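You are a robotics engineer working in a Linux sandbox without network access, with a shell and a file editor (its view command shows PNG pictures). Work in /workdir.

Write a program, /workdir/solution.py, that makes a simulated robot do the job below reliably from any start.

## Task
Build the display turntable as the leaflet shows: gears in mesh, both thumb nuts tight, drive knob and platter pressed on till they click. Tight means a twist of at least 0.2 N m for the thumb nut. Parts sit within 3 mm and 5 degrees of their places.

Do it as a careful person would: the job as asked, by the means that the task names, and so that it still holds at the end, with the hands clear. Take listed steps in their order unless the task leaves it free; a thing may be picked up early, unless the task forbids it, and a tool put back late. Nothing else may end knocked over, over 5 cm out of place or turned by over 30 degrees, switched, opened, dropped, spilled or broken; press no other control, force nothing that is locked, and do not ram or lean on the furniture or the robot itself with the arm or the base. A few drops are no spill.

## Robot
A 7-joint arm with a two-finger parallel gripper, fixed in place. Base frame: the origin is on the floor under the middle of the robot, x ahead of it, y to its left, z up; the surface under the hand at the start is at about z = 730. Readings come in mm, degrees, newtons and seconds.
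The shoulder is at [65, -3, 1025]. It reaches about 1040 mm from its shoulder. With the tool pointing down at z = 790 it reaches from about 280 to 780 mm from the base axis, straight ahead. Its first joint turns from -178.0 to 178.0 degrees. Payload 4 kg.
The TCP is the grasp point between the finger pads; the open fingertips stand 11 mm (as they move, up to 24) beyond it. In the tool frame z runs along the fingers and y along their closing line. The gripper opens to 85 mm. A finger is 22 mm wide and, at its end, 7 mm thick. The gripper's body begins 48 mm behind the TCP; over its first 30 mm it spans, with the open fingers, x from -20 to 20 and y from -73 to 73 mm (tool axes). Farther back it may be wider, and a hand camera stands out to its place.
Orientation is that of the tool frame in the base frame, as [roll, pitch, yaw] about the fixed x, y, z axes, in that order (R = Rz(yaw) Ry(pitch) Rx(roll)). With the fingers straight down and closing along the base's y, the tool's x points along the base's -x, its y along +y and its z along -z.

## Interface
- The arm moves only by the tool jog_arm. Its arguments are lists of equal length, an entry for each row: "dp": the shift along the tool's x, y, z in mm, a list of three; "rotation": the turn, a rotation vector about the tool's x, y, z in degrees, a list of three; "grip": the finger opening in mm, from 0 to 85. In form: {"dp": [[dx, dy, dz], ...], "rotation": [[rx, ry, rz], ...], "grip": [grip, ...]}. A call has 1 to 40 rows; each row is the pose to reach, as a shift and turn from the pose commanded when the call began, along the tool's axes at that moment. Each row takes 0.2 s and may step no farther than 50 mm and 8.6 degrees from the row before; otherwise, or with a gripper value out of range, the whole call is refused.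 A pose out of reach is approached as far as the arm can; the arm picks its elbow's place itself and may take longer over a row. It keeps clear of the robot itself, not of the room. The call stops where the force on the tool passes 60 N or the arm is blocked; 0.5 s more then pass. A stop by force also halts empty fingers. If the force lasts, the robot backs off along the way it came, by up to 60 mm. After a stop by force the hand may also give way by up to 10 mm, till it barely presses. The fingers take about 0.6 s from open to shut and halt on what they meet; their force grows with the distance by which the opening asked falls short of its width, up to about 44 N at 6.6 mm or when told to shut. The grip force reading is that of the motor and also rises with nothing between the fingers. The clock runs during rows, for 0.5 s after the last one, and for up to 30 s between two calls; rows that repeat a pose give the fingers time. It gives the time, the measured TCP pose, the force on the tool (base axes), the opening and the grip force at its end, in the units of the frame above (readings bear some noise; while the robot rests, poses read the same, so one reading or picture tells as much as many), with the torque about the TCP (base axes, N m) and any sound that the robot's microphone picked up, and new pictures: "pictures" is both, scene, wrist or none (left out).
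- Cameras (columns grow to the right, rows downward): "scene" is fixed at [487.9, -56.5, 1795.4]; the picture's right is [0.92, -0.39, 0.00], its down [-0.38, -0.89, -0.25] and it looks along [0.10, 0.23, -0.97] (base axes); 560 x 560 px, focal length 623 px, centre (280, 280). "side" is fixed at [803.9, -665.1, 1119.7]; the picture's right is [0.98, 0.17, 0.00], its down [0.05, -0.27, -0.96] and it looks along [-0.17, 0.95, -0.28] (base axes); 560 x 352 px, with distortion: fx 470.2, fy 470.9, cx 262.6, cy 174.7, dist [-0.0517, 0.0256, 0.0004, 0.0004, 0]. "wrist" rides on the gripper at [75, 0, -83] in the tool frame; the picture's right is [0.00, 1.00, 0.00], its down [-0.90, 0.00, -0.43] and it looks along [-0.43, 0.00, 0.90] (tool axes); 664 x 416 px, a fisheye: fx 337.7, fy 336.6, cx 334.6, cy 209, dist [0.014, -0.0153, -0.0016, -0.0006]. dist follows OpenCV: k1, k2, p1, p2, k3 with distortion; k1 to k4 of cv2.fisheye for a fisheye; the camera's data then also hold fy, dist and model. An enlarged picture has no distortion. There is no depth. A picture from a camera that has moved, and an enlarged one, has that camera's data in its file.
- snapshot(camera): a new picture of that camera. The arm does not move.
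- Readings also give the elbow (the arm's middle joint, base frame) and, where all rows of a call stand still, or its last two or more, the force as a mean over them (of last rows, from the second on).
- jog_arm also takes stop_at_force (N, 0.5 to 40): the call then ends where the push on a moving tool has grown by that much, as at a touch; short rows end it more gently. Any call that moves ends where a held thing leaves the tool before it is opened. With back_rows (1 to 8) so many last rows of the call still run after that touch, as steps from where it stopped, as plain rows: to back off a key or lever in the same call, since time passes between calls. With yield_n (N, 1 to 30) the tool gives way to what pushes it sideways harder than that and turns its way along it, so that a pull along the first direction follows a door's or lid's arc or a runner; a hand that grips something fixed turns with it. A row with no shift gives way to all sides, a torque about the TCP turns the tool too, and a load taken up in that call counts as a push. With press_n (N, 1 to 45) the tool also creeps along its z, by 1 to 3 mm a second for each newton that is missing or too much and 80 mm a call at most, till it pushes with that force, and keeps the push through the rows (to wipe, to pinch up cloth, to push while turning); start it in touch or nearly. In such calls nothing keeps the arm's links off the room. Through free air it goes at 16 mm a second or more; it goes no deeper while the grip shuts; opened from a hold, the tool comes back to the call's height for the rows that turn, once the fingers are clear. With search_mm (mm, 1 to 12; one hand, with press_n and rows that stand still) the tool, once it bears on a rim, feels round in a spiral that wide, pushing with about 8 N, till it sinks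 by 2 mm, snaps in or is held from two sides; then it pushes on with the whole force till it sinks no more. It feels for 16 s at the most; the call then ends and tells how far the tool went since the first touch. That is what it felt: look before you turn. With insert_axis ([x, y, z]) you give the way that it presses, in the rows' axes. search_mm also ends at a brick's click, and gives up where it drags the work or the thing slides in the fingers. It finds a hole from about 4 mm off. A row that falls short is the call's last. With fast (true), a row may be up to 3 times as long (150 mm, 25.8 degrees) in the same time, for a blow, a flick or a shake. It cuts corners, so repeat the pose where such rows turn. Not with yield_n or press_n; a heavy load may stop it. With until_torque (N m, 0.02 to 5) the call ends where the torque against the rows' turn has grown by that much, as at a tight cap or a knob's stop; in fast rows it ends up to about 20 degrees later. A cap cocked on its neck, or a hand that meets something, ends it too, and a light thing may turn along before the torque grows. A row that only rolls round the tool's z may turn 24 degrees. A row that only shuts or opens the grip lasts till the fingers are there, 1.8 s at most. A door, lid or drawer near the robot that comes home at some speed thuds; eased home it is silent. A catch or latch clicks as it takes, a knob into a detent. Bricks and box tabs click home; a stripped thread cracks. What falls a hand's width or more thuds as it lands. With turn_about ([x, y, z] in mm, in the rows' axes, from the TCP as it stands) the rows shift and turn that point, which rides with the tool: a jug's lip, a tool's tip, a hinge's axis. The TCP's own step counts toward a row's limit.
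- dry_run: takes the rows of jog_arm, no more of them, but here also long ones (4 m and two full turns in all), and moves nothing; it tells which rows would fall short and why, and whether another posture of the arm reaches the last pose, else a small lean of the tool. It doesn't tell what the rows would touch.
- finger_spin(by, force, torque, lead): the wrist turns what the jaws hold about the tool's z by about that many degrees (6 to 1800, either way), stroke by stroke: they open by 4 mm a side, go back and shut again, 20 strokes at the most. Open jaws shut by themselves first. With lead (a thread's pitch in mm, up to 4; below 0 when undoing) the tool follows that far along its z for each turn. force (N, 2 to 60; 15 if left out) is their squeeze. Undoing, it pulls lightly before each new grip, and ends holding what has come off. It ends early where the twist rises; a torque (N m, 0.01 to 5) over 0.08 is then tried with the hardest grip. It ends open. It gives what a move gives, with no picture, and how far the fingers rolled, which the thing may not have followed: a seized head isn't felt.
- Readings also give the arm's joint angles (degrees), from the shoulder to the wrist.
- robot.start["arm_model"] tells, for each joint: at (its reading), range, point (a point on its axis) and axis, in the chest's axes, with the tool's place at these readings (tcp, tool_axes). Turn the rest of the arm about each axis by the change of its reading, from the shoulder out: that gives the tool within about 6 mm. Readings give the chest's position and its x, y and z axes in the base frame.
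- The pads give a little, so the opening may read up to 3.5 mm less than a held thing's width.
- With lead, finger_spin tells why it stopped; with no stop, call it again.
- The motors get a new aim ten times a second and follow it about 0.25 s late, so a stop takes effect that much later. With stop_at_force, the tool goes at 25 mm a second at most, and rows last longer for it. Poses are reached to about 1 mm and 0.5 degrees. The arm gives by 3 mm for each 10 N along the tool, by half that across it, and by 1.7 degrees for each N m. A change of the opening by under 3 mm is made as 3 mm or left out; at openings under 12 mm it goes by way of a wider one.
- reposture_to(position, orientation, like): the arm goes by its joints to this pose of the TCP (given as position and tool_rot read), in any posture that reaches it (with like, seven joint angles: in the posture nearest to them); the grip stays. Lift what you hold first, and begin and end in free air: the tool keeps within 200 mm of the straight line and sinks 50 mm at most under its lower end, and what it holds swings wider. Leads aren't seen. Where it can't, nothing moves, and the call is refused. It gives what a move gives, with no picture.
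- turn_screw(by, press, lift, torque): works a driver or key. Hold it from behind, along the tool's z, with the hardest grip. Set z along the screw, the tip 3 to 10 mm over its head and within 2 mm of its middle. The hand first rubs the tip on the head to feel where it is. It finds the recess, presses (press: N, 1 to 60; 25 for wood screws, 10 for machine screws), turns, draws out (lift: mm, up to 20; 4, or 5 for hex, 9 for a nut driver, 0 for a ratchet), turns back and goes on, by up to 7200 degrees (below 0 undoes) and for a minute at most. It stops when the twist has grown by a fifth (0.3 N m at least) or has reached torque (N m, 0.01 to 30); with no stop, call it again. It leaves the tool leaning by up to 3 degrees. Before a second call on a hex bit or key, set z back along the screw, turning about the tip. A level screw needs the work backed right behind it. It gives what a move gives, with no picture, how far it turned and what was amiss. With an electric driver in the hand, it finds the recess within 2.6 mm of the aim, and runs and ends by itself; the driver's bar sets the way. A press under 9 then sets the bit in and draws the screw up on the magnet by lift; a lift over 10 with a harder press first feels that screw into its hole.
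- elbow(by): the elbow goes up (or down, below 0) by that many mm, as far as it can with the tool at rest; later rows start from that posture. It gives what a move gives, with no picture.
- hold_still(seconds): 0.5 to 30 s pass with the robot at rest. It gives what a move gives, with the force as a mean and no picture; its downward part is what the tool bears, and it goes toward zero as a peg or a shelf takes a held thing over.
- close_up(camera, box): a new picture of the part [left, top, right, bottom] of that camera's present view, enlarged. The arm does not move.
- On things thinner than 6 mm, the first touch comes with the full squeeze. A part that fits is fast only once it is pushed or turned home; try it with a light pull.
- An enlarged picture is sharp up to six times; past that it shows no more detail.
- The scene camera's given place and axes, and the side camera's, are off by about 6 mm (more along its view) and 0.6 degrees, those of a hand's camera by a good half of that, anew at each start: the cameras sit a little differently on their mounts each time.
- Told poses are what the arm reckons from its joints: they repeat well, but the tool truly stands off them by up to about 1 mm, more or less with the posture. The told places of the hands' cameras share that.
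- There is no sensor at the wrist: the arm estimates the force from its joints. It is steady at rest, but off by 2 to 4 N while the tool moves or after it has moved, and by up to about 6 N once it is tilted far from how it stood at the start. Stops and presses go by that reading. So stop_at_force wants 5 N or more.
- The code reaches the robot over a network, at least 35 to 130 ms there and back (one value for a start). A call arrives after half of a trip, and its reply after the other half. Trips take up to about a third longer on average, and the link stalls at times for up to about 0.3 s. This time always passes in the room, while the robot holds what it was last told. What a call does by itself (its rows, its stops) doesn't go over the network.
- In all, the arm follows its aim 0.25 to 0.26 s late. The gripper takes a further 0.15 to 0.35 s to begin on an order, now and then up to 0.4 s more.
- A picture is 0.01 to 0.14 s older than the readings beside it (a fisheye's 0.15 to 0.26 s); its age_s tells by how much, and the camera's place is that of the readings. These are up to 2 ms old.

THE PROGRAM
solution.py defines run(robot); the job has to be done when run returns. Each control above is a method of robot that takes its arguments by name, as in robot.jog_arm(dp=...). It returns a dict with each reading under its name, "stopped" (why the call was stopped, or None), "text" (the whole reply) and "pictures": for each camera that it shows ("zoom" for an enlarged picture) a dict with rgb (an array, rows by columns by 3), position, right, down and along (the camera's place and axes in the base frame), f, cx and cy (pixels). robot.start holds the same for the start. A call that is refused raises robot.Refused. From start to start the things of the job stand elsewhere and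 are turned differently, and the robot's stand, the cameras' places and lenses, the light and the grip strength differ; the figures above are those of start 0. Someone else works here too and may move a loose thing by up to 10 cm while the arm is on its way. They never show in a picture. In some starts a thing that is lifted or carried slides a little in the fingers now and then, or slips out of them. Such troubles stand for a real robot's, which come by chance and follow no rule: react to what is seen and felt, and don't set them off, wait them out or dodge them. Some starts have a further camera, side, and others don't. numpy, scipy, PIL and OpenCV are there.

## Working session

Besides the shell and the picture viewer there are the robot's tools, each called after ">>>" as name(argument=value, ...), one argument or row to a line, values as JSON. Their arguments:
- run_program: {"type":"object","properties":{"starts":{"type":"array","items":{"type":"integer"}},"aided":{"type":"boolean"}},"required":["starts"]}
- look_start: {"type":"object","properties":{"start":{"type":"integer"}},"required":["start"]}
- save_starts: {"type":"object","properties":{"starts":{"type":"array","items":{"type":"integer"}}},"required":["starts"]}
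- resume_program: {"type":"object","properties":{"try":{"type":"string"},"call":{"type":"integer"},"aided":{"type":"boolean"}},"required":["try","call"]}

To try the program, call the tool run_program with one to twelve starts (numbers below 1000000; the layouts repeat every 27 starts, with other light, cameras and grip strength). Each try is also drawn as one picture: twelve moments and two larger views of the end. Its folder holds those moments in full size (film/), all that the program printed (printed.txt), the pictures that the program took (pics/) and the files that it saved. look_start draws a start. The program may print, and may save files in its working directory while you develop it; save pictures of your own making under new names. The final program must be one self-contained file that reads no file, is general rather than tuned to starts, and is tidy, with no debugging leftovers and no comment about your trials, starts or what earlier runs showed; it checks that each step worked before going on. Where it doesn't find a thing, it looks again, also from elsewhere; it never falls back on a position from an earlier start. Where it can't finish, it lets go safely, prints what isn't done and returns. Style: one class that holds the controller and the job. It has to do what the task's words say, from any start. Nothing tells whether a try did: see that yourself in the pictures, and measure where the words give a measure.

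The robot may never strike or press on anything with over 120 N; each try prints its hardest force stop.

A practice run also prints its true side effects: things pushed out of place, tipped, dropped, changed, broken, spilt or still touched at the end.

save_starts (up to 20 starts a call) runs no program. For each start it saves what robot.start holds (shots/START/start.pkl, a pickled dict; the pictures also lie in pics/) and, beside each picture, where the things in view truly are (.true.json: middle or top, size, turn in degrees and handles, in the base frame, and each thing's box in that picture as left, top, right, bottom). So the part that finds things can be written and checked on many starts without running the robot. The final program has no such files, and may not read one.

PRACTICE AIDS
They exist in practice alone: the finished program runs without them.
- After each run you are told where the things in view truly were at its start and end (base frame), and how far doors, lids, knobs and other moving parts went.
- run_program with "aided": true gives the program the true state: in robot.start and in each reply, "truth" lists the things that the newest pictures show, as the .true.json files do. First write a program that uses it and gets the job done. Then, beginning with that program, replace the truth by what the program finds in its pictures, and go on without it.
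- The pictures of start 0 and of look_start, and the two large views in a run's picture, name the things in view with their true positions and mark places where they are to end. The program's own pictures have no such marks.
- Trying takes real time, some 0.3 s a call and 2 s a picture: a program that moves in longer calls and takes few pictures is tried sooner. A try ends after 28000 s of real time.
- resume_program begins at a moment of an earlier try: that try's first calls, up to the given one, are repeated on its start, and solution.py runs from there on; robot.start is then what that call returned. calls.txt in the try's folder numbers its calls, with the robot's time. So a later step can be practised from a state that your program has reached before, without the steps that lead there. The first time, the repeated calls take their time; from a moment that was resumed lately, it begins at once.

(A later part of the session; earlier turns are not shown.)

>>> run_program(
  starts=[85,112,69,70,71,72,73,75,76,77,78,79],
)

```text
start 85: the program ran to its end; ended at 648 s after 254 calls; force stops 0; side effects: none; picture: runs/045_start85/film.png
truly, at the start (base frame, mm): turntable base middle [516.0, 141.0, 760.0], turned -85.0 degrees; red gear middle [436.0, 382.0, 754.0], turned 170.0 degrees; yellow gear middle [377.0, 494.0, 741.0], turned -52.0 degrees; white gear middle [572.0, 405.0, 754.0], turned -67.0 degrees; bridge bar middle [384.0, 172.0, 736.0], turned 79.0 degrees; spacer middle [342.0, 401.0, 743.0], turned 50.0 degrees; spacer middle [486.0, 431.0, 743.0], turned -116.0 degrees; model mount middle [500.0, -167.0, 765.0], turned 159.0 degrees; thumb nut middle [617.0, -192.0, 738.0], turned 152.0 degrees; thumb nut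 middle [682.0, -142.0, 738.0], turned 156.0 degrees; drive knob middle [406.0, -81.0, 742.0], turned -129.0 degrees; platter middle [510.0, -72.0, 743.0], turned -87.0 degrees; leaflet middle [688.0, 112.0, 865.0], turned -91.0 degrees
truly, at the end (base frame, mm): turntable base middle [516.0, 141.0, 760.0], turned -85.0 degrees; red gear middle [511.0, 198.0, 768.0], turned 69.0 degrees; yellow gear middle [514.0, 162.0, 756.0], turned -99.0 degrees; white gear middle [519.0, 112.0, 768.0], turned -100.0 degrees; bridge bar middle [515.0, 141.0, 771.0], turned -85.0 degrees; spacer middle [507.0, 244.0, 755.0], turned -47.0 degrees; spacer middle [525.0, 39.0, 755.0], turned -155.0 degrees; model mount middle [500.0, -167.0, 765.0], turned 159.0 degrees; thumb nut middle [507.0, 243.0, 782.0], turned 150.0 degrees; thumb nut middle [682.0, -141.0, 738.0], turned 159.0 degrees; drive knob middle [406.0, -81.0, 742.0], turned -129.0 degrees; platter middle [510.0, -72.0, 743.0], turned -87.0 degrees; leaflet middle [688.0, 112.0, 865.0], turned -91.0 degrees
the thumb nut has slipped out of the fingers; trying again
there is no free way for the hand; trying again
there is no free way for the hand; trying again
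there is no free way for the hand; trying again
there is no free way for the hand; trying again
there is no free way for the hand; trying again
there is no free way for the hand; trying again
Stopped: giving up on the thumb nut.
Not done: thumb nut, drive knob, platter, model mount

start 112: the program ran to its end; ended at 1045 s after 376 calls; force stops 0; side effects: none; picture: runs/045_start112/film.png
truly, at the start (base frame, mm): turntable base middle [516.0, 141.0, 760.0], turned -85.0 degrees; red gear middle [436.0, 382.0, 754.0], turned 170.0 degrees; yellow gear middle [377.0, 494.0, 741.0], turned -52.0 degrees; white gear middle [572.0, 405.0, 754.0], turned -67.0 degrees; bridge bar middle [384.0, 172.0, 736.0], turned 79.0 degrees; spacer middle [342.0, 401.0, 743.0], turned 50.0 degrees; spacer middle [486.0, 431.0, 743.0], turned -116.0 degrees; model mount middle [500.0, -167.0, 765.0], turned 159.0 degrees; thumb nut middle [617.0, -192.0, 738.0], turned 152.0 degrees; thumb nut middle [682.0, -142.0, 738.0], turned 156.0 degrees; drive knob middle [406.0, -81.0, 742.0], turned -129.0 degrees; platter middle [510.0, -72.0, 743.0], turned -87.0 degrees; leaflet middle [688.0, 112.0, 865.0], turned -91.0 degrees
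truly, at the end (base frame, mm): turntable base middle [516.0, 141.0, 760.0], turned -85.0 degrees; red gear middle [511.0, 198.0, 768.0], turned -147.0 degrees; yellow gear middle [514.0, 162.0, 756.0], turned -118.0 degrees; white gear middle [518.0, 112.0, 768.0], turned -101.0 degrees; bridge bar middle [515.0, 141.0, 771.0], turned -85.0 degrees; spacer middle [507.0, 243.0, 755.0], turned -46.0 degrees; spacer middle [525.0, 38.0, 755.0], turned -153.0 degrees; model mount middle [519.0, 112.0, 817.0], turned -176.0 degrees; thumb nut middle [507.0, 243.0, 782.0], turned 145.0 degrees; thumb nut middle [525.0, 38.0, 782.0], turned 62.0 degrees; drive knob middle [511.0, 198.0, 788.0], turned -157.0 degrees; platter middle [518.0, 112.0, 789.0], turned -73.0 degrees; leaflet middle [688.0, 112.0, 865.0], turned -91.0 degrees
the yellow gear has slipped out of the fingers; trying again
the bridge bar is not to be made out in the fingers; trying again
the bridge bar has slipped out of the fingers; trying again
The turntable is built.

start 69: the program ran to its end; ended at 980 s after 362 calls; force stops 0; side effects: none; picture: runs/045_start69/film.png
truly, at the start (base frame, mm): turntable base middle [543.0, 359.0, 760.0], turned -50.0 degrees; red gear middle [207.0, 482.0, 753.0], turned -134.0 degrees; yellow gear middle [337.0, 513.0, 742.0], turned 82.0 degrees; white gear middle [327.0, 361.0, 754.0], turned -82.0 degrees; bridge bar middle [491.0, 272.0, 736.0], turned -45.0 degrees; spacer middle [390.0, 305.0, 743.0], turned 17.0 degrees; spacer middle [381.0, 554.0, 743.0], turned 32.0 degrees; model mount middle [735.0, 174.0, 765.0], turned 30.0 degrees; thumb nut middle [682.0, 101.0, 738.0], turned -74.0 degrees; thumb nut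 middle [766.0, 100.0, 738.0], turned -154.0 degrees; drive knob middle [587.0, 124.0, 742.0], turned 116.0 degrees; platter middle [884.0, 180.0, 743.0], turned 135.0 degrees; yellow lead middle [191.0, 623.0, 732.0]; yellow plug middle [292.0, 695.0, 736.0], turned -45.0 degrees
truly, at the end (base frame, mm): turntable base middle [543.0, 359.0, 760.0], turned -50.0 degrees; red gear middle [506.0, 403.0, 768.0], turned 130.0 degrees; yellow gear middle [529.0, 376.0, 756.0], turned 53.0 degrees; white gear middle [561.0, 337.0, 768.0], turned -96.0 degrees; bridge bar middle [542.0, 359.0, 771.0], turned -50.0 degrees; spacer middle [476.0, 438.0, 755.0], turned -31.0 degrees; spacer middle [609.0, 280.0, 755.0], turned 14.0 degrees; model mount middle [561.0, 336.0, 817.0], turned 56.0 degrees; thumb nut middle [476.0, 438.0, 782.0], turned -54.0 degrees; thumb nut middle [609.0, 280.0, 782.0], turned -142.0 degrees; drive knob middle [506.0, 403.0, 788.0], turned 98.0 degrees; platter middle [561.0, 337.0, 789.0], turned 163.0 degrees; leaflet middle [712.0, 467.0, 865.0], turned -44.0 degrees
the bridge bar has slipped out of the fingers; trying again
the fingers have not closed on the thumb nut; trying again
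The turntable is built.

start 70: the program ran to its end; ended at 1019 s after 382 calls; force stops 0; side effects: none; picture: runs/045_start70/film.png
truly, at the start (base frame, mm): turntable base middle [604.0, 336.0, 760.0], turned -39.0 degrees; red gear middle [272.0, 453.0, 754.0], turned -47.0 degrees; yellow gear middle [329.0, 590.0, 742.0], turned -39.0 degrees; white gear middle [367.0, 468.0, 754.0], turned 156.0 degrees; bridge bar middle [505.0, 258.0, 736.0], turned -58.0 degrees; spacer middle [518.0, 636.0, 743.0], turned 22.0 degrees; spacer middle [311.0, 376.0, 743.0], turned 138.0 degrees; model mount middle [904.0, 279.0, 765.0], turned -177.0 degrees; thumb nut middle [610.0, 97.0, 738.0], turned 100.0 degrees; thumb nut middle [682.0, 181.0, 738.0], turned -52.0 degrees; drive knob middle [634.0, 154.0, 742.0], turned -111.0 degrees; platter middle [816.0, 123.0, 743.0], turned 80.0 degrees
truly, at the end (base frame, mm): turntable base middle [604.0, 336.0, 760.0], turned -39.0 degrees; red gear middle [560.0, 372.0, 768.0], turned -135.0 degrees; yellow gear middle [588.0, 349.0, 756.0], turned -137.0 degrees; white gear middle [627.0, 317.0, 768.0], turned 152.0 degrees; bridge bar middle [605.0, 336.0, 771.0], turned -40.0 degrees; spacer middle [684.0, 271.0, 755.0], turned 45.0 degrees; spacer middle [525.0, 401.0, 755.0], turned 87.0 degrees; model mount middle [627.0, 317.0, 817.0], turned 120.0 degrees; thumb nut middle [525.0, 401.0, 782.0], turned 109.0 degrees; thumb nut middle [684.0, 270.0, 782.0], turned -73.0 degrees; drive knob middle [560.0, 372.0, 788.0], turned -119.0 degrees; platter middle [627.0, 317.0, 789.0], turned 123.0 degrees; leaflet middle [713.0, 478.0, 865.0], turned -44.0 degrees
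the fingers have met something at the bridge bar; trying again
The turntable is built.

start 71: the program ran to its end; ended at 1148 s after 427 calls; force stops 0; side effects: none; picture: runs/045_start71/film.png
truly, at the start (base frame, mm): turntable base middle [643.0, 283.0, 760.0], turned -45.0 degrees; red gear middle [457.0, 344.0, 754.0], turned 158.0 degrees; yellow gear middle [433.0, 567.0, 741.0], turned -96.0 degrees; white gear middle [346.0, 377.0, 754.0], turned 156.0 degrees; bridge bar middle [562.0, 196.0, 736.0], turned -47.0 degrees; spacer middle [473.0, 404.0, 743.0], turned 177.0 degrees; spacer middle [515.0, 434.0, 743.0], turned 89.0 degrees; model mount middle [708.0, 98.0, 765.0], turned 23.0 degrees; thumb nut middle [546.0, 139.0, 738.0], turned 113.0 degrees; thumb nut middle [729.0, -15.0, 738.0], turned 92.0 degrees; drive knob middle [799.0, -49.0, 742.0], turned -48.0 degrees; platter middle [831.0, 65.0, 743.0], turned -150.0 degrees
truly, at the end (base frame, mm): turntable base middle [643.0, 283.0, 760.0], turned -45.0 degrees; red gear middle [603.0, 323.0, 768.0], turned -101.0 degrees; yellow gear middle [628.0, 298.0, 756.0], turned -172.0 degrees; white gear middle [664.0, 262.0, 768.0], turned 151.0 degrees; bridge bar middle [643.0, 283.0, 771.0], turned -45.0 degrees; spacer middle [570.0, 355.0, 755.0], turned -113.0 degrees; spacer middle [716.0, 211.0, 755.0], turned 92.0 degrees; model mount middle [664.0, 262.0, 817.0], turned 59.0 degrees; thumb nut middle [570.0, 356.0, 782.0], turned 116.0 degrees; thumb nut middle [716.0, 210.0, 782.0], turned 113.0 degrees; drive knob middle [603.0, 323.0, 788.0], turned -44.0 degrees; platter middle [664.0, 262.0, 789.0], turned -109.0 degrees; leaflet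 middle [762.0, 421.0, 865.0], turned -47.0 degrees
the yellow gear has slipped out of the fingers; trying again
the fingers have not closed on the red gear; trying again
the spacer has slipped out of the fingers; trying again
the thumb nut has slipped out of the fingers; trying again
The turntable is built.

start 72: the program ran to its end; ended at 1213 s after 429 calls; force stops 0; side effects: none; picture: runs/045_start72/film.png
truly, at the start (base frame, mm): turntable base middle [587.0, 412.0, 760.0], turned -45.0 degrees; red gear middle [393.0, 432.0, 754.0], turned 133.0 degrees; yellow gear middle [415.0, 504.0, 742.0], turned 38.0 degrees; white gear middle [401.0, 624.0, 754.0], turned 3.0 degrees; bridge bar middle [537.0, 300.0, 736.0], turned 116.0 degrees; spacer middle [552.0, 703.0, 743.0], turned -110.0 degrees; spacer middle [389.0, 362.0, 743.0], turned 64.0 degrees; model mount middle [1004.0, 295.0, 765.0], turned -100.0 degrees; thumb nut middle [606.0, 136.0, 738.0], turned -101.0 degrees; thumb nut middle [674.0, 105.0, 738.0], turned -52.0 degrees; drive knob middle [723.0, 57.0, 742.0], turned -76.0 degrees; platter middle [757.0, 189.0, 743.0], turned -28.0 degrees; yellow lead middle [227.0, 658.0, 732.0]; blue lead middle [152.0, 732.0, 732.0]
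truly, at the end (base frame, mm): turntable base middle [587.0, 412.0, 760.0], turned -45.0 degrees; red gear middle [546.0, 453.0, 768.0], turned 61.0 degrees; yellow gear middle [572.0, 428.0, 756.0], turned 22.0 degrees; white gear middle [607.0, 392.0, 768.0], turned -9.0 degrees; bridge bar middle [587.0, 412.0, 771.0], turned -45.0 degrees; spacer middle [659.0, 339.0, 755.0], turned -157.0 degrees; spacer middle [515.0, 486.0, 755.0], turned 21.0 degrees; model mount middle [607.0, 392.0, 817.0], turned -149.0 degrees; thumb nut middle [514.0, 486.0, 782.0], turned -94.0 degrees; thumb nut middle [659.0, 339.0, 782.0], turned -51.0 degrees; drive knob middle [546.0, 453.0, 788.0], turned -81.0 degrees; platter middle [607.0, 392.0, 789.0], turned 3.0 degrees; leaflet middle [776.0, 484.0, 865.0], turned -46.0 degrees
the white gear has slipped out of the fingers; trying again
the fingers have not closed on the spacer; trying again
the bridge bar has slipped out of the fingers; trying again
The turntable is built.

start 73: the program ran to its end; ended at 1020 s after 384 calls; force stops 0; side effects: none; picture: runs/045_start73/film.png
truly, at the start (base frame, mm): turntable base middle [557.0, 427.0, 760.0], turned -35.0 degrees; red gear middle [254.0, 545.0, 754.0], turned 170.0 degrees; yellow gear middle [434.0, 612.0, 742.0], turned -130.0 degrees; white gear middle [345.0, 592.0, 754.0], turned 39.0 degrees; bridge bar middle [478.0, 336.0, 736.0], turned -49.0 degrees; spacer middle [471.0, 252.0, 743.0], turned -153.0 degrees; spacer middle [404.0, 536.0, 743.0], turned 82.0 degrees; model mount middle [889.0, 331.0, 765.0], turned 3.0 degrees; thumb nut middle [604.0, 168.0, 738.0], turned -98.0 degrees; thumb nut middle [830.0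, 315.0, 738.0], turned 40.0 degrees; drive knob middle [668.0, 143.0, 742.0], turned 11.0 degrees; platter middle [723.0, 242.0, 743.0], turned -31.0 degrees; yellow lead middle [191.0, 694.0, 732.0]
truly, at the end (base frame, mm): turntable base middle [556.0, 427.0, 760.0], turned -35.0 degrees; red gear middle [509.0, 459.0, 768.0], turned 74.0 degrees; yellow gear middle [539.0, 439.0, 756.0], turned 143.0 degrees; white gear middle [580.0, 410.0, 768.0], turned 35.0 degrees; bridge bar middle [556.0, 427.0, 771.0], turned -35.0 degrees; spacer middle [472.0, 486.0, 755.0], turned -174.0 degrees; spacer middle [641.0, 369.0, 755.0], turned 79.0 degrees; model mount middle [580.0, 411.0, 817.0], turned -61.0 degrees; thumb nut middle [472.0, 485.0, 782.0], turned -79.0 degrees; thumb nut middle [641.0, 369.0, 782.0], turned -27.0 degrees; drive knob middle [509.0, 459.0, 788.0], turned 8.0 degrees; platter middle [580.0, 410.0, 789.0], turned 3.0 degrees; leaflet middle [709.0, 540.0, 865.0], turned -45.0 degrees
the fingers have not closed on the thumb nut; trying again
The turntable is built.

start 75: the program ran to its end; ended at 1011 s after 384 calls; force stops 0; side effects: none; picture: runs/045_start75/film.png
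truly, at the start (base frame, mm): turntable base middle [573.0, 411.0, 760.0], turned -40.0 degrees; red gear middle [399.0, 633.0, 754.0], turned -45.0 degrees; yellow gear middle [250.0, 518.0, 742.0], turned 52.0 degrees; white gear middle [352.0, 541.0, 754.0], turned -9.0 degrees; bridge bar middle [519.0, 302.0, 736.0], turned -47.0 degrees; spacer middle [465.0, 646.0, 743.0], turned -92.0 degrees; spacer middle [346.0, 440.0, 743.0], turned -144.0 degrees; model mount middle [853.0, 324.0, 765.0], turned -166.0 degrees; thumb nut middle [448.0, 303.0, 738.0], turned -115.0 degrees; thumb nut middle [630.0, 184.0, 738.0], turned 135.0 degrees; drive knob middle [602.0, 131.0, 742.0], turned 144.0 degrees; platter middle [756.0, 145.0, 743.0], turned -157.0 degrees; leaflet middle [694.0, 535.0, 865.0], turned -44.0 degrees
truly, at the end (base frame, mm): turntable base middle [574.0, 411.0, 760.0], turned -40.0 degrees; red gear middle [530.0, 447.0, 768.0], turned 3.0 degrees; yellow gear middle [557.0, 425.0, 756.0], turned 32.0 degrees; white gear middle [596.0, 392.0, 768.0], turned -23.0 degrees; bridge bar middle [574.0, 410.0, 771.0], turned -40.0 degrees; spacer middle [653.0, 345.0, 755.0], turned -20.0 degrees; spacer middle [495.0, 477.0, 755.0], turned 164.0 degrees; model mount middle [595.0, 392.0, 817.0], turned 148.0 degrees; thumb nut middle [495.0, 477.0, 782.0], turned -135.0 degrees; thumb nut middle [652.0, 344.0, 782.0], turned 135.0 degrees; drive knob middle [530.0, 447.0, 788.0], turned 134.0 degrees; platter middle [596.0, 392.0, 789.0], turned -118.0 degrees; leaflet middle [694.0, 535.0, 865.0], turned -44.0 degrees
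the bridge bar is not to be made out in the fingers; trying again
The turntable is built.

start 76: the program ran to its end; ended at 941 s after 346 calls; force stops 0; side effects: none; picture: runs/045_start76/film.png
truly, at the start (base frame, mm): turntable base middle [589.0, -196.0, 760.0], turned -136.0 degrees; red gear middle [683.0, -45.0, 754.0], turned -86.0 degrees; yellow gear middle [591.0, 44.0, 742.0], turned -170.0 degrees; white gear middle [696.0, 81.0, 754.0], turned 162.0 degrees; bridge bar middle [478.0, -115.0, 736.0], turned -123.0 degrees; spacer middle [790.0, -36.0, 743.0], turned -8.0 degrees; spacer middle [746.0, -13.0, 743.0], turned 81.0 degrees; model mount middle [459.0, -538.0, 764.0], turned 119.0 degrees; thumb nut middle [345.0, -320.0, 738.0], turned -12.0 degrees; thumb nut middle [504.0, -477.0, 738.0], turned 162.0 degrees; drive knob middle [293.0, -275.0, 742.0], turned -143.0 degrees; platter middle [442.0, -357.0, 743.0], turned -135.0 degrees; leaflet middle [718.0, -326.0, 865.0], turned -137.0 degrees
truly, at the end (base frame, mm): turntable base middle [589.0, -196.0, 760.0], turned -136.0 degrees; red gear middle [630.0, -156.0, 768.0], turned -57.0 degrees; yellow gear middle [605.0, -181.0, 756.0], turned -139.0 degrees; white gear middle [568.0, -216.0, 768.0], turned 113.0 degrees; bridge bar middle [589.0, -196.0, 771.0], turned -136.0 degrees; spacer middle [515.0, -267.0, 755.0], turned -69.0 degrees; spacer middle [664.0, -124.0, 755.0], turned 66.0 degrees; model mount middle [569.0, -216.0, 817.0], turned 126.0 degrees; thumb nut middle [663.0, -124.0, 782.0], turned -49.0 degrees; thumb nut middle [515.0, -267.0, 782.0], turned 18.0 degrees; drive knob middle [630.0, -156.0, 788.0], turned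 176.0 degrees; platter middle [568.0, -216.0, 789.0], turned -137.0 degrees; leaflet middle [718.0, -326.0, 865.0], turned -137.0 degrees
the thumb nut has slipped out of the fingers; trying again
The turntable is built.

start 77: the program ran to its end; ended at 937 s after 358 calls; force stops 0; side effects: none; picture: runs/045_start77/film.png
truly, at the start (base frame, mm): turntable base middle [620.0, 279.0, 760.0], turned -41.0 degrees; red gear middle [336.0, 489.0, 754.0], turned 45.0 degrees; yellow gear middle [488.0, 613.0, 742.0], turned 115.0 degrees; white gear middle [350.0, 396.0, 754.0], turned 51.0 degrees; bridge bar middle [545.0, 219.0, 736.0], turned -45.0 degrees; spacer middle [416.0, 429.0, 743.0], turned -98.0 degrees; spacer middle [470.0, 463.0, 743.0], turned -91.0 degrees; model mount middle [890.0, 190.0, 765.0], turned 171.0 degrees; thumb nut middle [443.0, 344.0, 738.0], turned 106.0 degrees; thumb nut middle [705.0, 88.0, 738.0], turned 89.0 degrees; drive knob middle [697.0, -5.0, 742.0], turned 158.0 degrees; platter middle [782.0, 150.0, 743.0], turned -37.0 degrees
truly, at the end (base frame, mm): turntable base middle [620.0, 279.0, 760.0], turned -41.0 degrees; red gear middle [577.0, 317.0, 768.0], turned 105.0 degrees; yellow gear middle [604.0, 293.0, 756.0], turned 176.0 degrees; white gear middle [642.0, 260.0, 768.0], turned 46.0 degrees; bridge bar middle [620.0, 279.0, 771.0], turned -42.0 degrees; spacer middle [543.0, 347.0, 755.0], turned -146.0 degrees; spacer middle [697.0, 211.0, 755.0], turned -92.0 degrees; model mount middle [641.0, 260.0, 817.0], turned -161.0 degrees; thumb nut middle [543.0, 347.0, 782.0], turned 91.0 degrees; thumb nut middle [697.0, 211.0, 782.0], turned 104.0 degrees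; drive knob middle [577.0, 317.0, 788.0], turned 162.0 degrees; platter middle [642.0, 260.0, 789.0], turned -1.0 degrees; leaflet middle [738.0, 448.0, 865.0], turned -45.0 degrees
The turntable is built.

start 78: the program ran to its end; ended at 1022 s after 363 calls; force stops 0; side effects: none; picture: runs/045_start78/film.png
truly, at the start (base frame, mm): turntable base middle [569.0, 301.0, 760.0], turned -49.0 degrees; red gear middle [372.0, 520.0, 754.0], turned 90.0 degrees; yellow gear middle [403.0, 393.0, 742.0], turned 16.0 degrees; white gear middle [282.0, 358.0, 754.0], turned -39.0 degrees; bridge bar middle [472.0, 210.0, 736.0], turned -41.0 degrees; spacer middle [322.0, 309.0, 743.0], turned -17.0 degrees; spacer middle [429.0, 161.0, 743.0], turned 154.0 degrees; model mount middle [934.0, 244.0, 765.0], turned -171.0 degrees; thumb nut middle [727.0, 191.0, 738.0], turned 11.0 degrees; thumb nut middle [852.0, 72.0, 738.0], turned -76.0 degrees; drive knob middle [703.0, -53.0, 742.0], turned 100.0 degrees; platter middle [652.0, 77.0, 743.0], turned -58.0 degrees
truly, at the end (base frame, mm): turntable base middle [569.0, 301.0, 760.0], turned -48.0 degrees; red gear middle [531.0, 344.0, 768.0], turned 143.0 degrees; yellow gear middle [555.0, 317.0, 756.0], turned 88.0 degrees; white gear middle [588.0, 279.0, 768.0], turned -55.0 degrees; bridge bar middle [569.0, 301.0, 771.0], turned -49.0 degrees; spacer middle [638.0, 223.0, 755.0], turned -26.0 degrees; spacer middle [501.0, 378.0, 755.0], turned 126.0 degrees; model mount middle [588.0, 280.0, 817.0], turned -115.0 degrees; thumb nut middle [501.0, 378.0, 782.0], turned 23.0 degrees; thumb nut middle [637.0, 224.0, 782.0], turned -39.0 degrees; drive knob middle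 [531.0, 344.0, 788.0], turned 101.0 degrees; platter middle [588.0, 279.0, 789.0], turned -24.0 degrees; leaflet middle [701.0, 413.0, 865.0], turned -46.0 degrees
The turntable is built.

start 79: the program ran to its end; ended at 1020 s after 396 calls; force stops 0; side effects: none; picture: runs/045_start79/film.png
truly, at the start (base frame, mm): turntable base middle [567.0, 304.0, 760.0], turned -41.0 degrees; red gear middle [408.0, 536.0, 754.0], turned -138.0 degrees; yellow gear middle [381.0, 360.0, 742.0], turned -62.0 degrees; white gear middle [288.0, 462.0, 754.0], turned 46.0 degrees; bridge bar middle [573.0, 144.0, 736.0], turned -50.0 degrees; spacer middle [578.0, 643.0, 743.0], turned 30.0 degrees; spacer middle [493.0, 480.0, 743.0], turned -119.0 degrees; model mount middle [842.0, 203.0, 765.0], turned 35.0 degrees; thumb nut middle [930.0, 232.0, 738.0], turned 168.0 degrees; thumb nut middle [444.0, 412.0, 738.0], turned 132.0 degrees; drive knob middle [733.0, 14.0, 742.0], turned -159.0 degrees; platter middle [747.0, 156.0, 743.0], turned -121.0 degrees; yellow lead middle [227.0, 587.0, 732.0]; yellow plug middle [328.0, 660.0, 736.0], turned -45.0 degrees
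truly, at the end (base frame, mm): turntable base middle [567.0, 304.0, 760.0], turned -41.0 degrees; red gear middle [524.0, 341.0, 768.0], turned -83.0 degrees; yellow gear middle [551.0, 318.0, 756.0], turned -136.0 degrees; white gear middle [589.0, 285.0, 768.0], turned 31.0 degrees; bridge bar middle [567.0, 304.0, 771.0], turned -41.0 degrees; spacer middle [645.0, 236.0, 755.0], turned 72.0 degrees; spacer middle [490.0, 371.0, 755.0], turned 173.0 degrees; model mount middle [589.0, 285.0, 817.0], turned 37.0 degrees; thumb nut middle [645.0, 236.0, 782.0], turned 107.0 degrees; thumb nut middle [490.0, 372.0, 782.0], turned 49.0 degrees; drive knob middle [524.0, 341.0, 788.0], turned -168.0 degrees; platter middle [589.0, 285.0, 789.0], turned -85.0 degrees; leaflet middle [738.0, 448.0, 865.0], turned -45.0 degrees
the thumb nut has slipped out of the fingers; trying again
the fingers have not closed on the drive knob; trying again
The turntable is built.
```

```bash
cd /workdir; grep -n "TROUBLE" runs/045_start85/log.txt | head; n=$(grep -n "TROUBLE" runs/045_start85/log.txt | head -1 | cut -d: -f1); sed -n "$((n-14)),\$p" runs/045_start85/log.txt | cut -c1-260
```

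```text
250:[217] TROUBLE the thumb nut has slipped out of the fingers
261:[226] TROUBLE there is no free way for the hand
268:[231] TROUBLE there is no free way for the hand
275:[236] TROUBLE there is no free way for the hand
282:[241] TROUBLE there is no free way for the hand
289:[246] TROUBLE there is no free way for the hand
296:[251] TROUBLE there is no free way for the hand
  #205 jog_arm dp=3 grip=0.00 -> [506.4, 243.7, 803.4] F[2.0, 0.5, 0.0] Tz-0.06 w24.5 q[31, 43, 4, 92, -4, 46, -34] t549.9 
  #206 jog_arm dp=5 grip=0.00 -> [506.4, 243.7, 803.3] F[2.0, 1.0, -0.6] Tz0.39 w24.8 q[31, 43, 5, 92, -5, 46, -37] t551.5 
  #207 jog_arm dp=3 grip=36.40 -> [506.4, 243.7, 803.3] F[0.1, 1.0, -0.8] Tz-0.13 w36.7 q[32, 43, 5, 92, -5, 46, -38] t553.1 
[207] twist 0.48 43.87
  #208 jog_arm dp=3 grip=36.40 -> [506.2, 243.4, 833.7] F[0.8, -1.0, 0.1] Tz-0.18 w36.7 q[32, 40, 5, 91, -5, 50, -38] t554.2 
  #209 jog_arm dp=6 grip=36.40 -> [460.9, 239.6, 833.1] F[1.4, -0.4, -1.3] Tz-0.07 w36.7 q[31, 36, 0, 99, 0, 45, -26] t556.0 
[210] part thumb nut <(506.20 243.34 776.11 | yaw -85.17 tip 0.00 0.00) sup 0.95 n 112> 1.00 0.95
[210] plan thumb nut (681.01 -140.92 732.61 | yaw -90.00 tip 0.00 0.00) (676.79 -145.47 760.07 | yaw 47.21 tip -22.88 -24.71) 36.00 14.63 42
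  #211 jog_arm dp=19 grip=42.00 -> [667.9, -156.4, 848.5] F[-1.1, -0.4, -2.7] Tz-0.16 w41.8 q[-53, 58, -44, 78, 2, 43, 75] t563.7 
[212] part thumb nut <(680.73 -140.53 732.61 | yaw -90.00 tip 0.00 0.00) sup 1.00 n 88> 1.00 1.00
  #214 jog_arm dp=3 grip=42.00 -> [675.7, -144.6, 791.7] F[-0.7, -1.1, -3.2] Tz-0.18 w41.8 q[-51, 64, -42, 79, 3, 37, 76] t568.1 
  #215 jog_arm dp=10 grip=42.00 stop_at_force=9 -> [675.9, -144.9, 759.9] F[0.3, -1.0, -2.7] Tz0.03 w41.8 q[-51, 67, -42, 79, 4, 34, 78] t570.7 
  #216 jog_arm dp=3 grip=0.00 -> [675.9, -145.1, 760.2] F[0.2, -0.3, -3.1] Tz-0.08 w24.1 q[-51, 67, -42, 79, 4, 34, 78] t572.3 
  #217 jog_arm dp=8 grip=0.00 -> [669.5, -152.0, 823.9] F[-0.9, -1.0, -3.4] Tz-0.13 w0.0 q[-52, 60, -43, 79, 3, 40, 76] t573.9 ['stopped in row 6: the held thing left the tool; the commanded pose is ']
[217] TROUBLE the thumb nut has slipped out of the fingers
  #218 jog_arm dp=3 grip=85.00 -> [669.7, -151.9, 824.0] F[-1.3, -0.5, -3.5] Tz-0.16 w85.3 q[-52, 60, -43, 79, 3, 40, 76] t575.9 
  #219 elbow by=300 -> [669.6, -151.7, 824.0] F[-0.8, -0.6, -2.3] Tz-0.26 w85.3 q[-35, 52, -8, 80, -41, 47, 106] t578.4 ['out of reach, approached as far as the arm can: row 1']
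  #220 jog_arm dp=19 grip=85.00 -> [478.2, 33.8, 821.1] F[0.9, 0.4, -0.2] Tz-0.06 w85.3 q[21, 34, 23, 110, -20, 40, 20] t582.7 
[221] part thumb nut <(520.68 34.82 789.43 | yaw -85.17 tip 0.00 0.00) sup 0.24 n 112> 1.00 0.24
  #222 jog_arm dp=13 grip=85.00 -> [510.4, 11.3, 888.5] F[1.1, 0.4, 0.0] Tz-0.16 w85.3 q[7, 29, 8, 100, -4, 52, 67] t586.4 
[223] part thumb nut <(527.04 42.69 783.42 | yaw -85.17 tip 0.00 0.00) sup 0.21 n 114> 1.00 0.21
  #224 jog_arm dp=18 grip=85.00 -> [596.8, -133.9, 896.1] F[-0.1, -1.3, -0.9] Tz0.02 w85.3 q[3, 31, 26, 101, -27, 33, 23] t591.0 
[225] candidate thumb nut <(683.09 -139.52 732.05 | yaw -89.90 tip -5.66 -2.05) sup 1.00 n 109> 1.00
[226] part thumb nut <(683.47 -139.34 731.45 | yaw -89.70 tip -7.69 -3.73) sup 0.98 n 95> 1.00 0.98
[226] plan thumb nut (683.47 -139.34 731.45 | yaw -89.70 tip -7.69 -3.73) (677.09 -139.49 763.03 | yaw -41.46 tip 1.16 -11.79) -12.00 7.47 42
[226] TROUBLE there is no free way for the hand
  #227 jog_arm dp=3 grip=85.00 -> [596.9, -133.9, 896.1] F[0.1, -1.3, -1.0] Tz0.02 w85.3 q[3, 31, 26, 101, -27, 33, 23] t594.8 
  #228 jog_arm dp=10 grip=85.00 -> [478.0, 34.3, 820.8] F[1.7, -0.8, -1.2] Tz0.03 w85.3 q[20, 34, 23, 110, -20, 40, 20] t597.4 
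[229] part thumb nut <(519.38 35.92 783.88 | yaw -85.17 tip 0.00 0.00) sup 0.22 n 113> 1.00 0.22
  #230 jog_arm dp=13 grip=85.00 -> [510.1, 10.8, 888.2] F[0.0, 0.6, -0.7] Tz-0.11 w85.3 q[7, 29, 8, 99, -5, 52, 68] t601.0 
[231] part thumb nut <(527.03 42.72 783.94 | yaw -85.17 tip 0.00 0.00) sup 0.25 n 113> 1.00 0.25
[231] plan thumb nut (683.47 -139.34 731.45 | yaw -89.70 tip -7.69 -3.73) (677.09 -139.49 763.03 | yaw -41.46 tip 1.16 -11.79) -12.00 7.47 42
[231] TROUBLE there is no free way for the hand
  #232 jog_arm dp=3 grip=85.00 -> [510.1, 10.8, 888.3] F[-0.1, 0.5, -0.7] Tz-0.12 w85.3 q[7, 29, 8, 99, -5, 52, 68] t604.5 
  #233 jog_arm dp=12 grip=85.00 -> [478.6, 34.3, 820.9] F[1.4, 0.0, -0.4] Tz-0.01 w85.3 q[20, 34, 22, 110, -19, 40, 19] t607.5 
[234] part thumb nut <(520.81 36.96 789.38 | yaw -85.17 tip 0.00 0.00) sup 0.24 n 112> 1.00 0.24
  #235 jog_arm dp=12 grip=85.00 -> [510.4, 10.8, 888.4] F[0.6, 0.1, -1.5] Tz-0.15 w85.3 q[7, 29, 8, 100, -5, 52, 68] t610.9 
[236] part thumb nut <(526.85 40.84 776.41 | yaw -85.17 tip 0.00 0.00) sup 0.23 n 114> 1.00 0.23
[236] plan thumb nut (683.47 -139.34 731.45 | yaw -89.70 tip -7.69 -3.73) (677.09 -139.49 763.03 | yaw -41.46 tip 1.16 -11.79) -12.00 7.47 42
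[236] TROUBLE there is no free way for the hand
  #237 jog_arm dp=3 grip=85.00 -> [510.5, 10.8, 888.3] F[0.6, 0.0, -1.6] Tz-0.15 w85.3 q[7, 29, 8, 100, -5, 52, 68] t614.5 
  #238 jog_arm dp=12 grip=85.00 -> [478.7, 34.6, 820.9] F[1.1, 0.7, -1.1] Tz-0.12 w85.3 q[20, 34, 23, 110, -20, 40, 19] t617.5 
[239] part thumb nut <(517.55 35.45 782.87 | yaw -85.09 tip 6.02 2.06) sup 0.28 n 109> 1.00 0.28
  #240 jog_arm dp=12 grip=85.00 -> [510.4, 10.6, 888.3] F[0.9, 1.3, -0.9] Tz0.07 w85.3 q[6, 29, 8, 99, -5, 52, 68] t620.9 
[241] part thumb nut <(526.80 40.82 776.41 | yaw -85.17 tip 0.00 0.00) sup 0.22 n 114> 1.00 0.22
[241] plan thumb nut (683.47 -139.34 731.45 | yaw -89.70 tip -7.69 -3.73) (677.09 -139.49 763.03 | yaw -41.46 tip 1.16 -11.79) -12.00 7.47 42
[241] TROUBLE there is no free way for the hand
  #242 jog_arm dp=3 grip=85.00 -> [510.4, 10.6, 888.4] F[1.2, 1.1, -0.9] Tz0.08 w85.3 q[6, 29, 8, 99, -5, 52, 68] t624.4 
  #243 jog_arm dp=12 grip=85.00 -> [478.8, 35.2, 821.4] F[0.4, 1.0, -0.2] Tz0.01 w85.3 q[20, 34, 22, 110, -19, 40, 18] t627.4 
[244] part thumb nut <(520.50 37.80 789.44 | yaw -85.17 tip 0.00 0.00) sup 0.25 n 112> 1.00 0.25
  #245 jog_arm dp=12 grip=85.00 -> [510.5, 10.6, 888.2] F[0.4, 0.3, -0.1] Tz-0.33 w85.3 q[7, 29, 9, 100, -5, 52, 68] t630.8 
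[246] part thumb nut <(527.05 42.33 783.42 | yaw -85.17 tip 0.00 0.00) sup 0.20 n 113> 1.00 0.20
[246] plan thumb nut (683.47 -139.34 731.45 | yaw -89.70 tip -7.69 -3.73) (677.09 -139.49 763.03 | yaw -41.46 tip 1.16 -11.79) -12.00 7.47 42
[246] TROUBLE there is no free way for the hand
  #247 jog_arm dp=3 grip=85.00 -> [510.5, 10.6, 888.2] F[0.3, 0.2, 0.1] Tz-0.34 w85.3 q[7, 29, 9, 100, -5, 52, 68] t634.3 
  #248 jog_arm dp=12 grip=85.00 -> [478.3, 34.6, 821.0] F[0.9, 1.2, -1.7] Tz0.08 w85.3 q[20, 34, 22, 110, -19, 40, 18] t637.3 
[249] part thumb nut <(517.06 35.44 782.88 | yaw -85.09 tip 7.04 2.00) sup 0.28 n 107> 1.00 0.28
  #250 jog_arm dp=12 grip=85.00 -> [510.0, 10.4, 888.5] F[0.6, -0.1, -1.2] Tz-0.06 w85.3 q[7, 29, 8, 100, -5, 52, 68] t640.8 
[251] part thumb nut <(526.88 42.59 783.43 | yaw -85.17 tip 0.00 0.00) sup 0.23 n 113> 1.00 0.23
[251] plan thumb nut (683.47 -139.34 731.45 | yaw -89.70 tip -7.69 -3.73) (677.09 -139.49 763.03 | yaw -41.46 tip 1.16 -11.79) -12.00 7.47 42
[251] TROUBLE there is no free way for the hand
  #252 jog_arm dp=3 grip=85.00 -> [509.9, 10.4, 888.5] F[0.7, -0.1, -1.2] Tz-0.07 w85.3 q[7, 29, 8, 100, -5, 52, 68] t644.3 
  #253 jog_arm dp=1 grip=85.00 -> [509.9, 10.4, 888.5] F[0.7, -0.1, -1.3] Tz-0.06 w85.3 q[7, 29, 8, 100, -5, 52, 68] t645.1 
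  #254 jog_arm dp=10 grip=85.00 -> [378.1, 145.1, 931.7] F[0.9, -1.5, -1.3] Tz-0.12 w85.3 q[37, 14, 15, 114, -4, 52, -3] t647.7 
```

View /workdir/runs/045_start85/film.png

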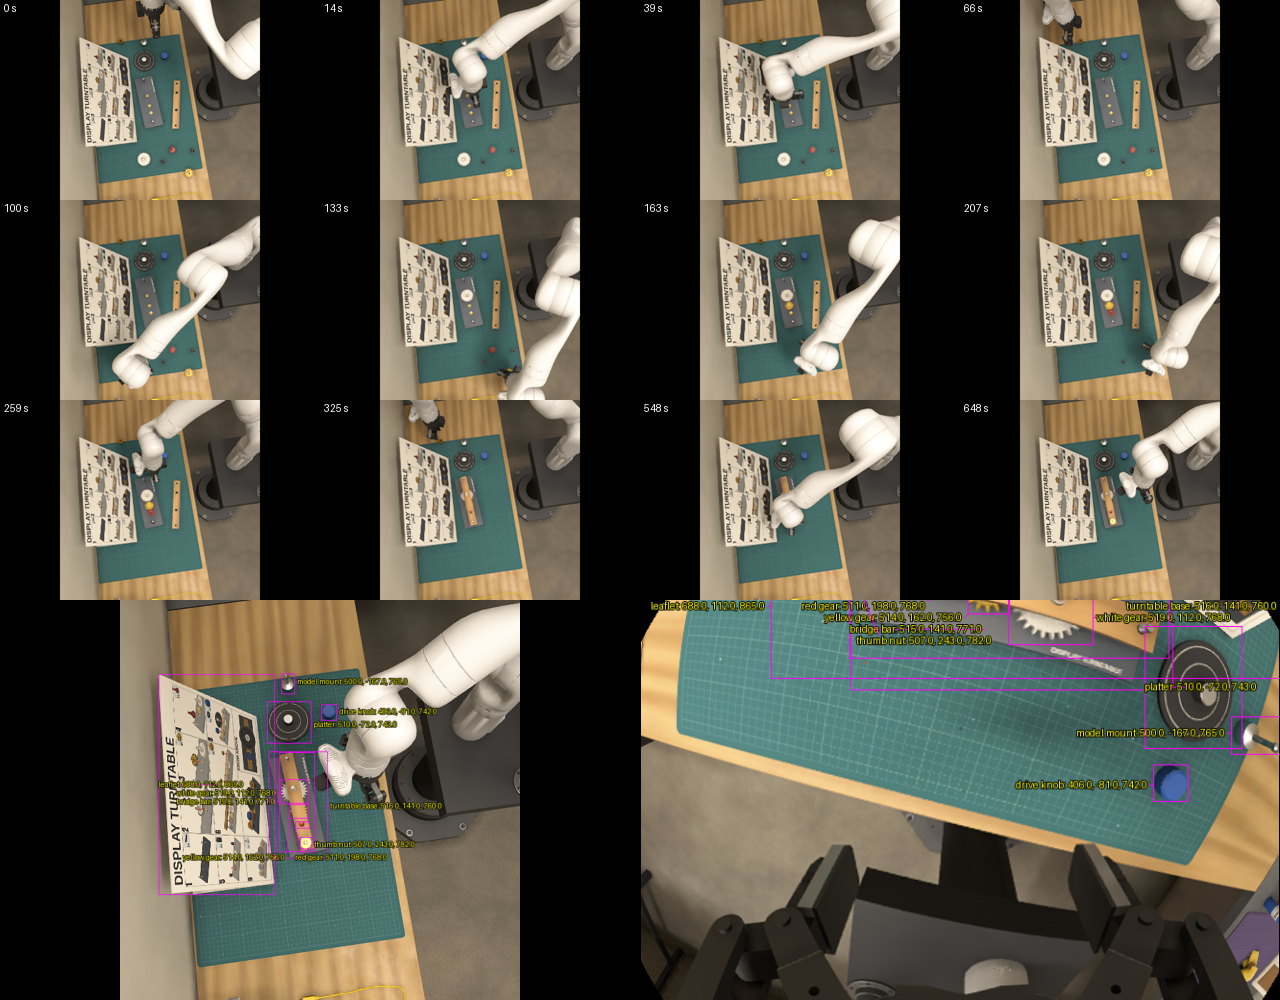

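```bash
cd /workdir; cat dev/t14.py | head -60; cat dev/ed.py; cat dev/res.sh; cat dev/resume.py
```

```text
import sys; sys.path.insert(0,'/workdir/dev')
import pickle,os,json,re,time
os.chdir('/tmp')
exec(open('/workdir/solution.py').read())
def world(run,k):
    class R: start=pickle.load(open(f'/workdir/shots/19/start.pkl','rb')); n=0
    b=TurntableBuilder(R())
    L=open(f'/workdir/runs/{run}/log.txt').read()
    P = r'\((\S+) (\S+) (\S+) \| yaw (\S+) .*?\)'
    def pose(g): return upright([float(x) for x in g[:3]], float(g[3]))
    g = re.search(r'calibrated ' + P + r' (\[.*?\]) ' + P, L).groups()
    b.base=pose(g[5:]); guess = pose(re.findall(r'find base scene <' + P, L)[-1])
    b.mat = shifted(pose(re.findall(r'bench ' + P, L)[-1]), (b.base - guess)[:3, 3]); b.mat[2, 3] = b.base[2, 3]
    b.leaflet=pose(re.search(r'\] leaflet <' + P, L).groups()); b.fitted=STEPS[:k]; b.done=STEPS[:k]
    return b
def tipped(x,y,z,yaw,a,c):
    zz=np.radians([a,c,0.]); zz[2]=np.sqrt(1-zz[0]**2-zz[1]**2)
    return frame((x,y,z),swing(UP,zz))@upright((0,0,0),yaw)
if __name__=='__main__':
    b=world('032_start45',10); print(b.shoulder,b.arm_length,b.hand_length)
    t=SimpleNamespace(kind='model mount',pose=tipped(1001.78,298.25,732.26,-44.8,4.47,-4.59)); b.loose=[t]
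    body=SHAPES[t.kind]; n=0
    for o in b.grasp_options(t,None):
        g=b.grasp_pose(body,o)
        if g is None: continue
        lean=norm(yaw_and_lean(o.tool)[1])
        near = shifted(g, 32 * UP); above = shifted(g, UP * (80 - lean / 3) - g[:3, 2] * lean * 0.7)
        sp=norm(b.reach_to(g))
        if sp<b.arm_length+5:
            gaps=[b.clearance([p],o.grip[0]+9,but=t) for p in (g,near,above)]
            if min(gaps)>-12: print(o.grip[0],o.slant,'roll',round(b.roll_of(g)),'lean',round(lean),'spare',round(b.arm_length-sp),b.reachable(g),b.reachable(above),np.round(gaps,1))
def sub(path, old, new):
    s=open(path).read(); assert s.count(old)==1, (path, old[:70], s.count(old))
    open(path,'w').write(s.replace(old,new))
def between(path, start, end, new):
    s=open(path).read(); assert s.count(start)==1, (start, s.count(start)); a=s.index(start); b=s.index(end,a+1)
    open(path,'w').write(s[:a]+new+s[b:])
p1,p2,p3,p4=['/workdir/dev/'+f for f in ('p1_shapes.py','p2_vision.py','p3_find.py','p4_robot.py')]
#!/bin/bash
# res.sh RUN K COUNT [extra]
cd /workdir; sed -i "s/^RUN, K = .*/RUN, K = '$1', $2/; s/^COUNT = .*/COUNT = $3/" dev/resume.py
sed 's/^DROP = .*/DROP = ()/' dev/inject2.py > /tmp/inj.py; shift 3; dev/mk.sh /tmp/inj.py dev/resume.py "$@"

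RUN, K = '043_start58', 7
def restore(robot):
    import json, pickle, glob
    L = open(f'/workdir/runs/{RUN}/log.txt').read()
    shots = pickle.load(open('/workdir/shots/19/start.pkl', 'rb'))
    robot.start.setdefault('arm_model', shots['arm_model'])
    robot.start.setdefault('pictures', {})
    b = TurntableBuilder(_Spy(robot))
    b.lenses = {c: {**json.load(open(f'/workdir/runs/{RUN}/pics/000_{c}.json')), 'rgb': cv2.imread(f'/workdir/runs/{RUN}/pics/000_{c}.png')[..., ::-1].copy()} for c in ('wrist', 'scene')}
    P = r'\((\S+) (\S+) (\S+) \| yaw (\S+) .*?\)'
    def pose(g): return upright([float(x) for x in g[:3]], float(g[3]))
    g = re.search(r'calibrated ' + P + r' (\[.*?\]) ' + P, L).groups()
    b.corrections['wrist'], b.base = frame([float(x) for x in g[:3]], eval(g[4])), pose(g[5:])
    guess = pose(re.findall(r'find base scene <' + P, L)[-1])
    b.mat = shifted(pose(re.findall(r'bench ' + P, L)[-1]), (b.base - guess)[:3, 3]); b.mat[2, 3] = b.base[2, 3]
    b.leaflet = pose(re.search(r'\] leaflet <' + P, L).groups())
    b.fitted, b.done, b.grip = STEPS[:K], STEPS[:K], min(85.0, robot.start["opening"])
    return b
def run(robot):
    b = restore(robot)
    b.survey(b.mat_places(), SURVEY_VIEWS[:1])
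    for step in STEPS[K:K + COUNT]:
        b.carry_out(step)
COUNT = 1
```

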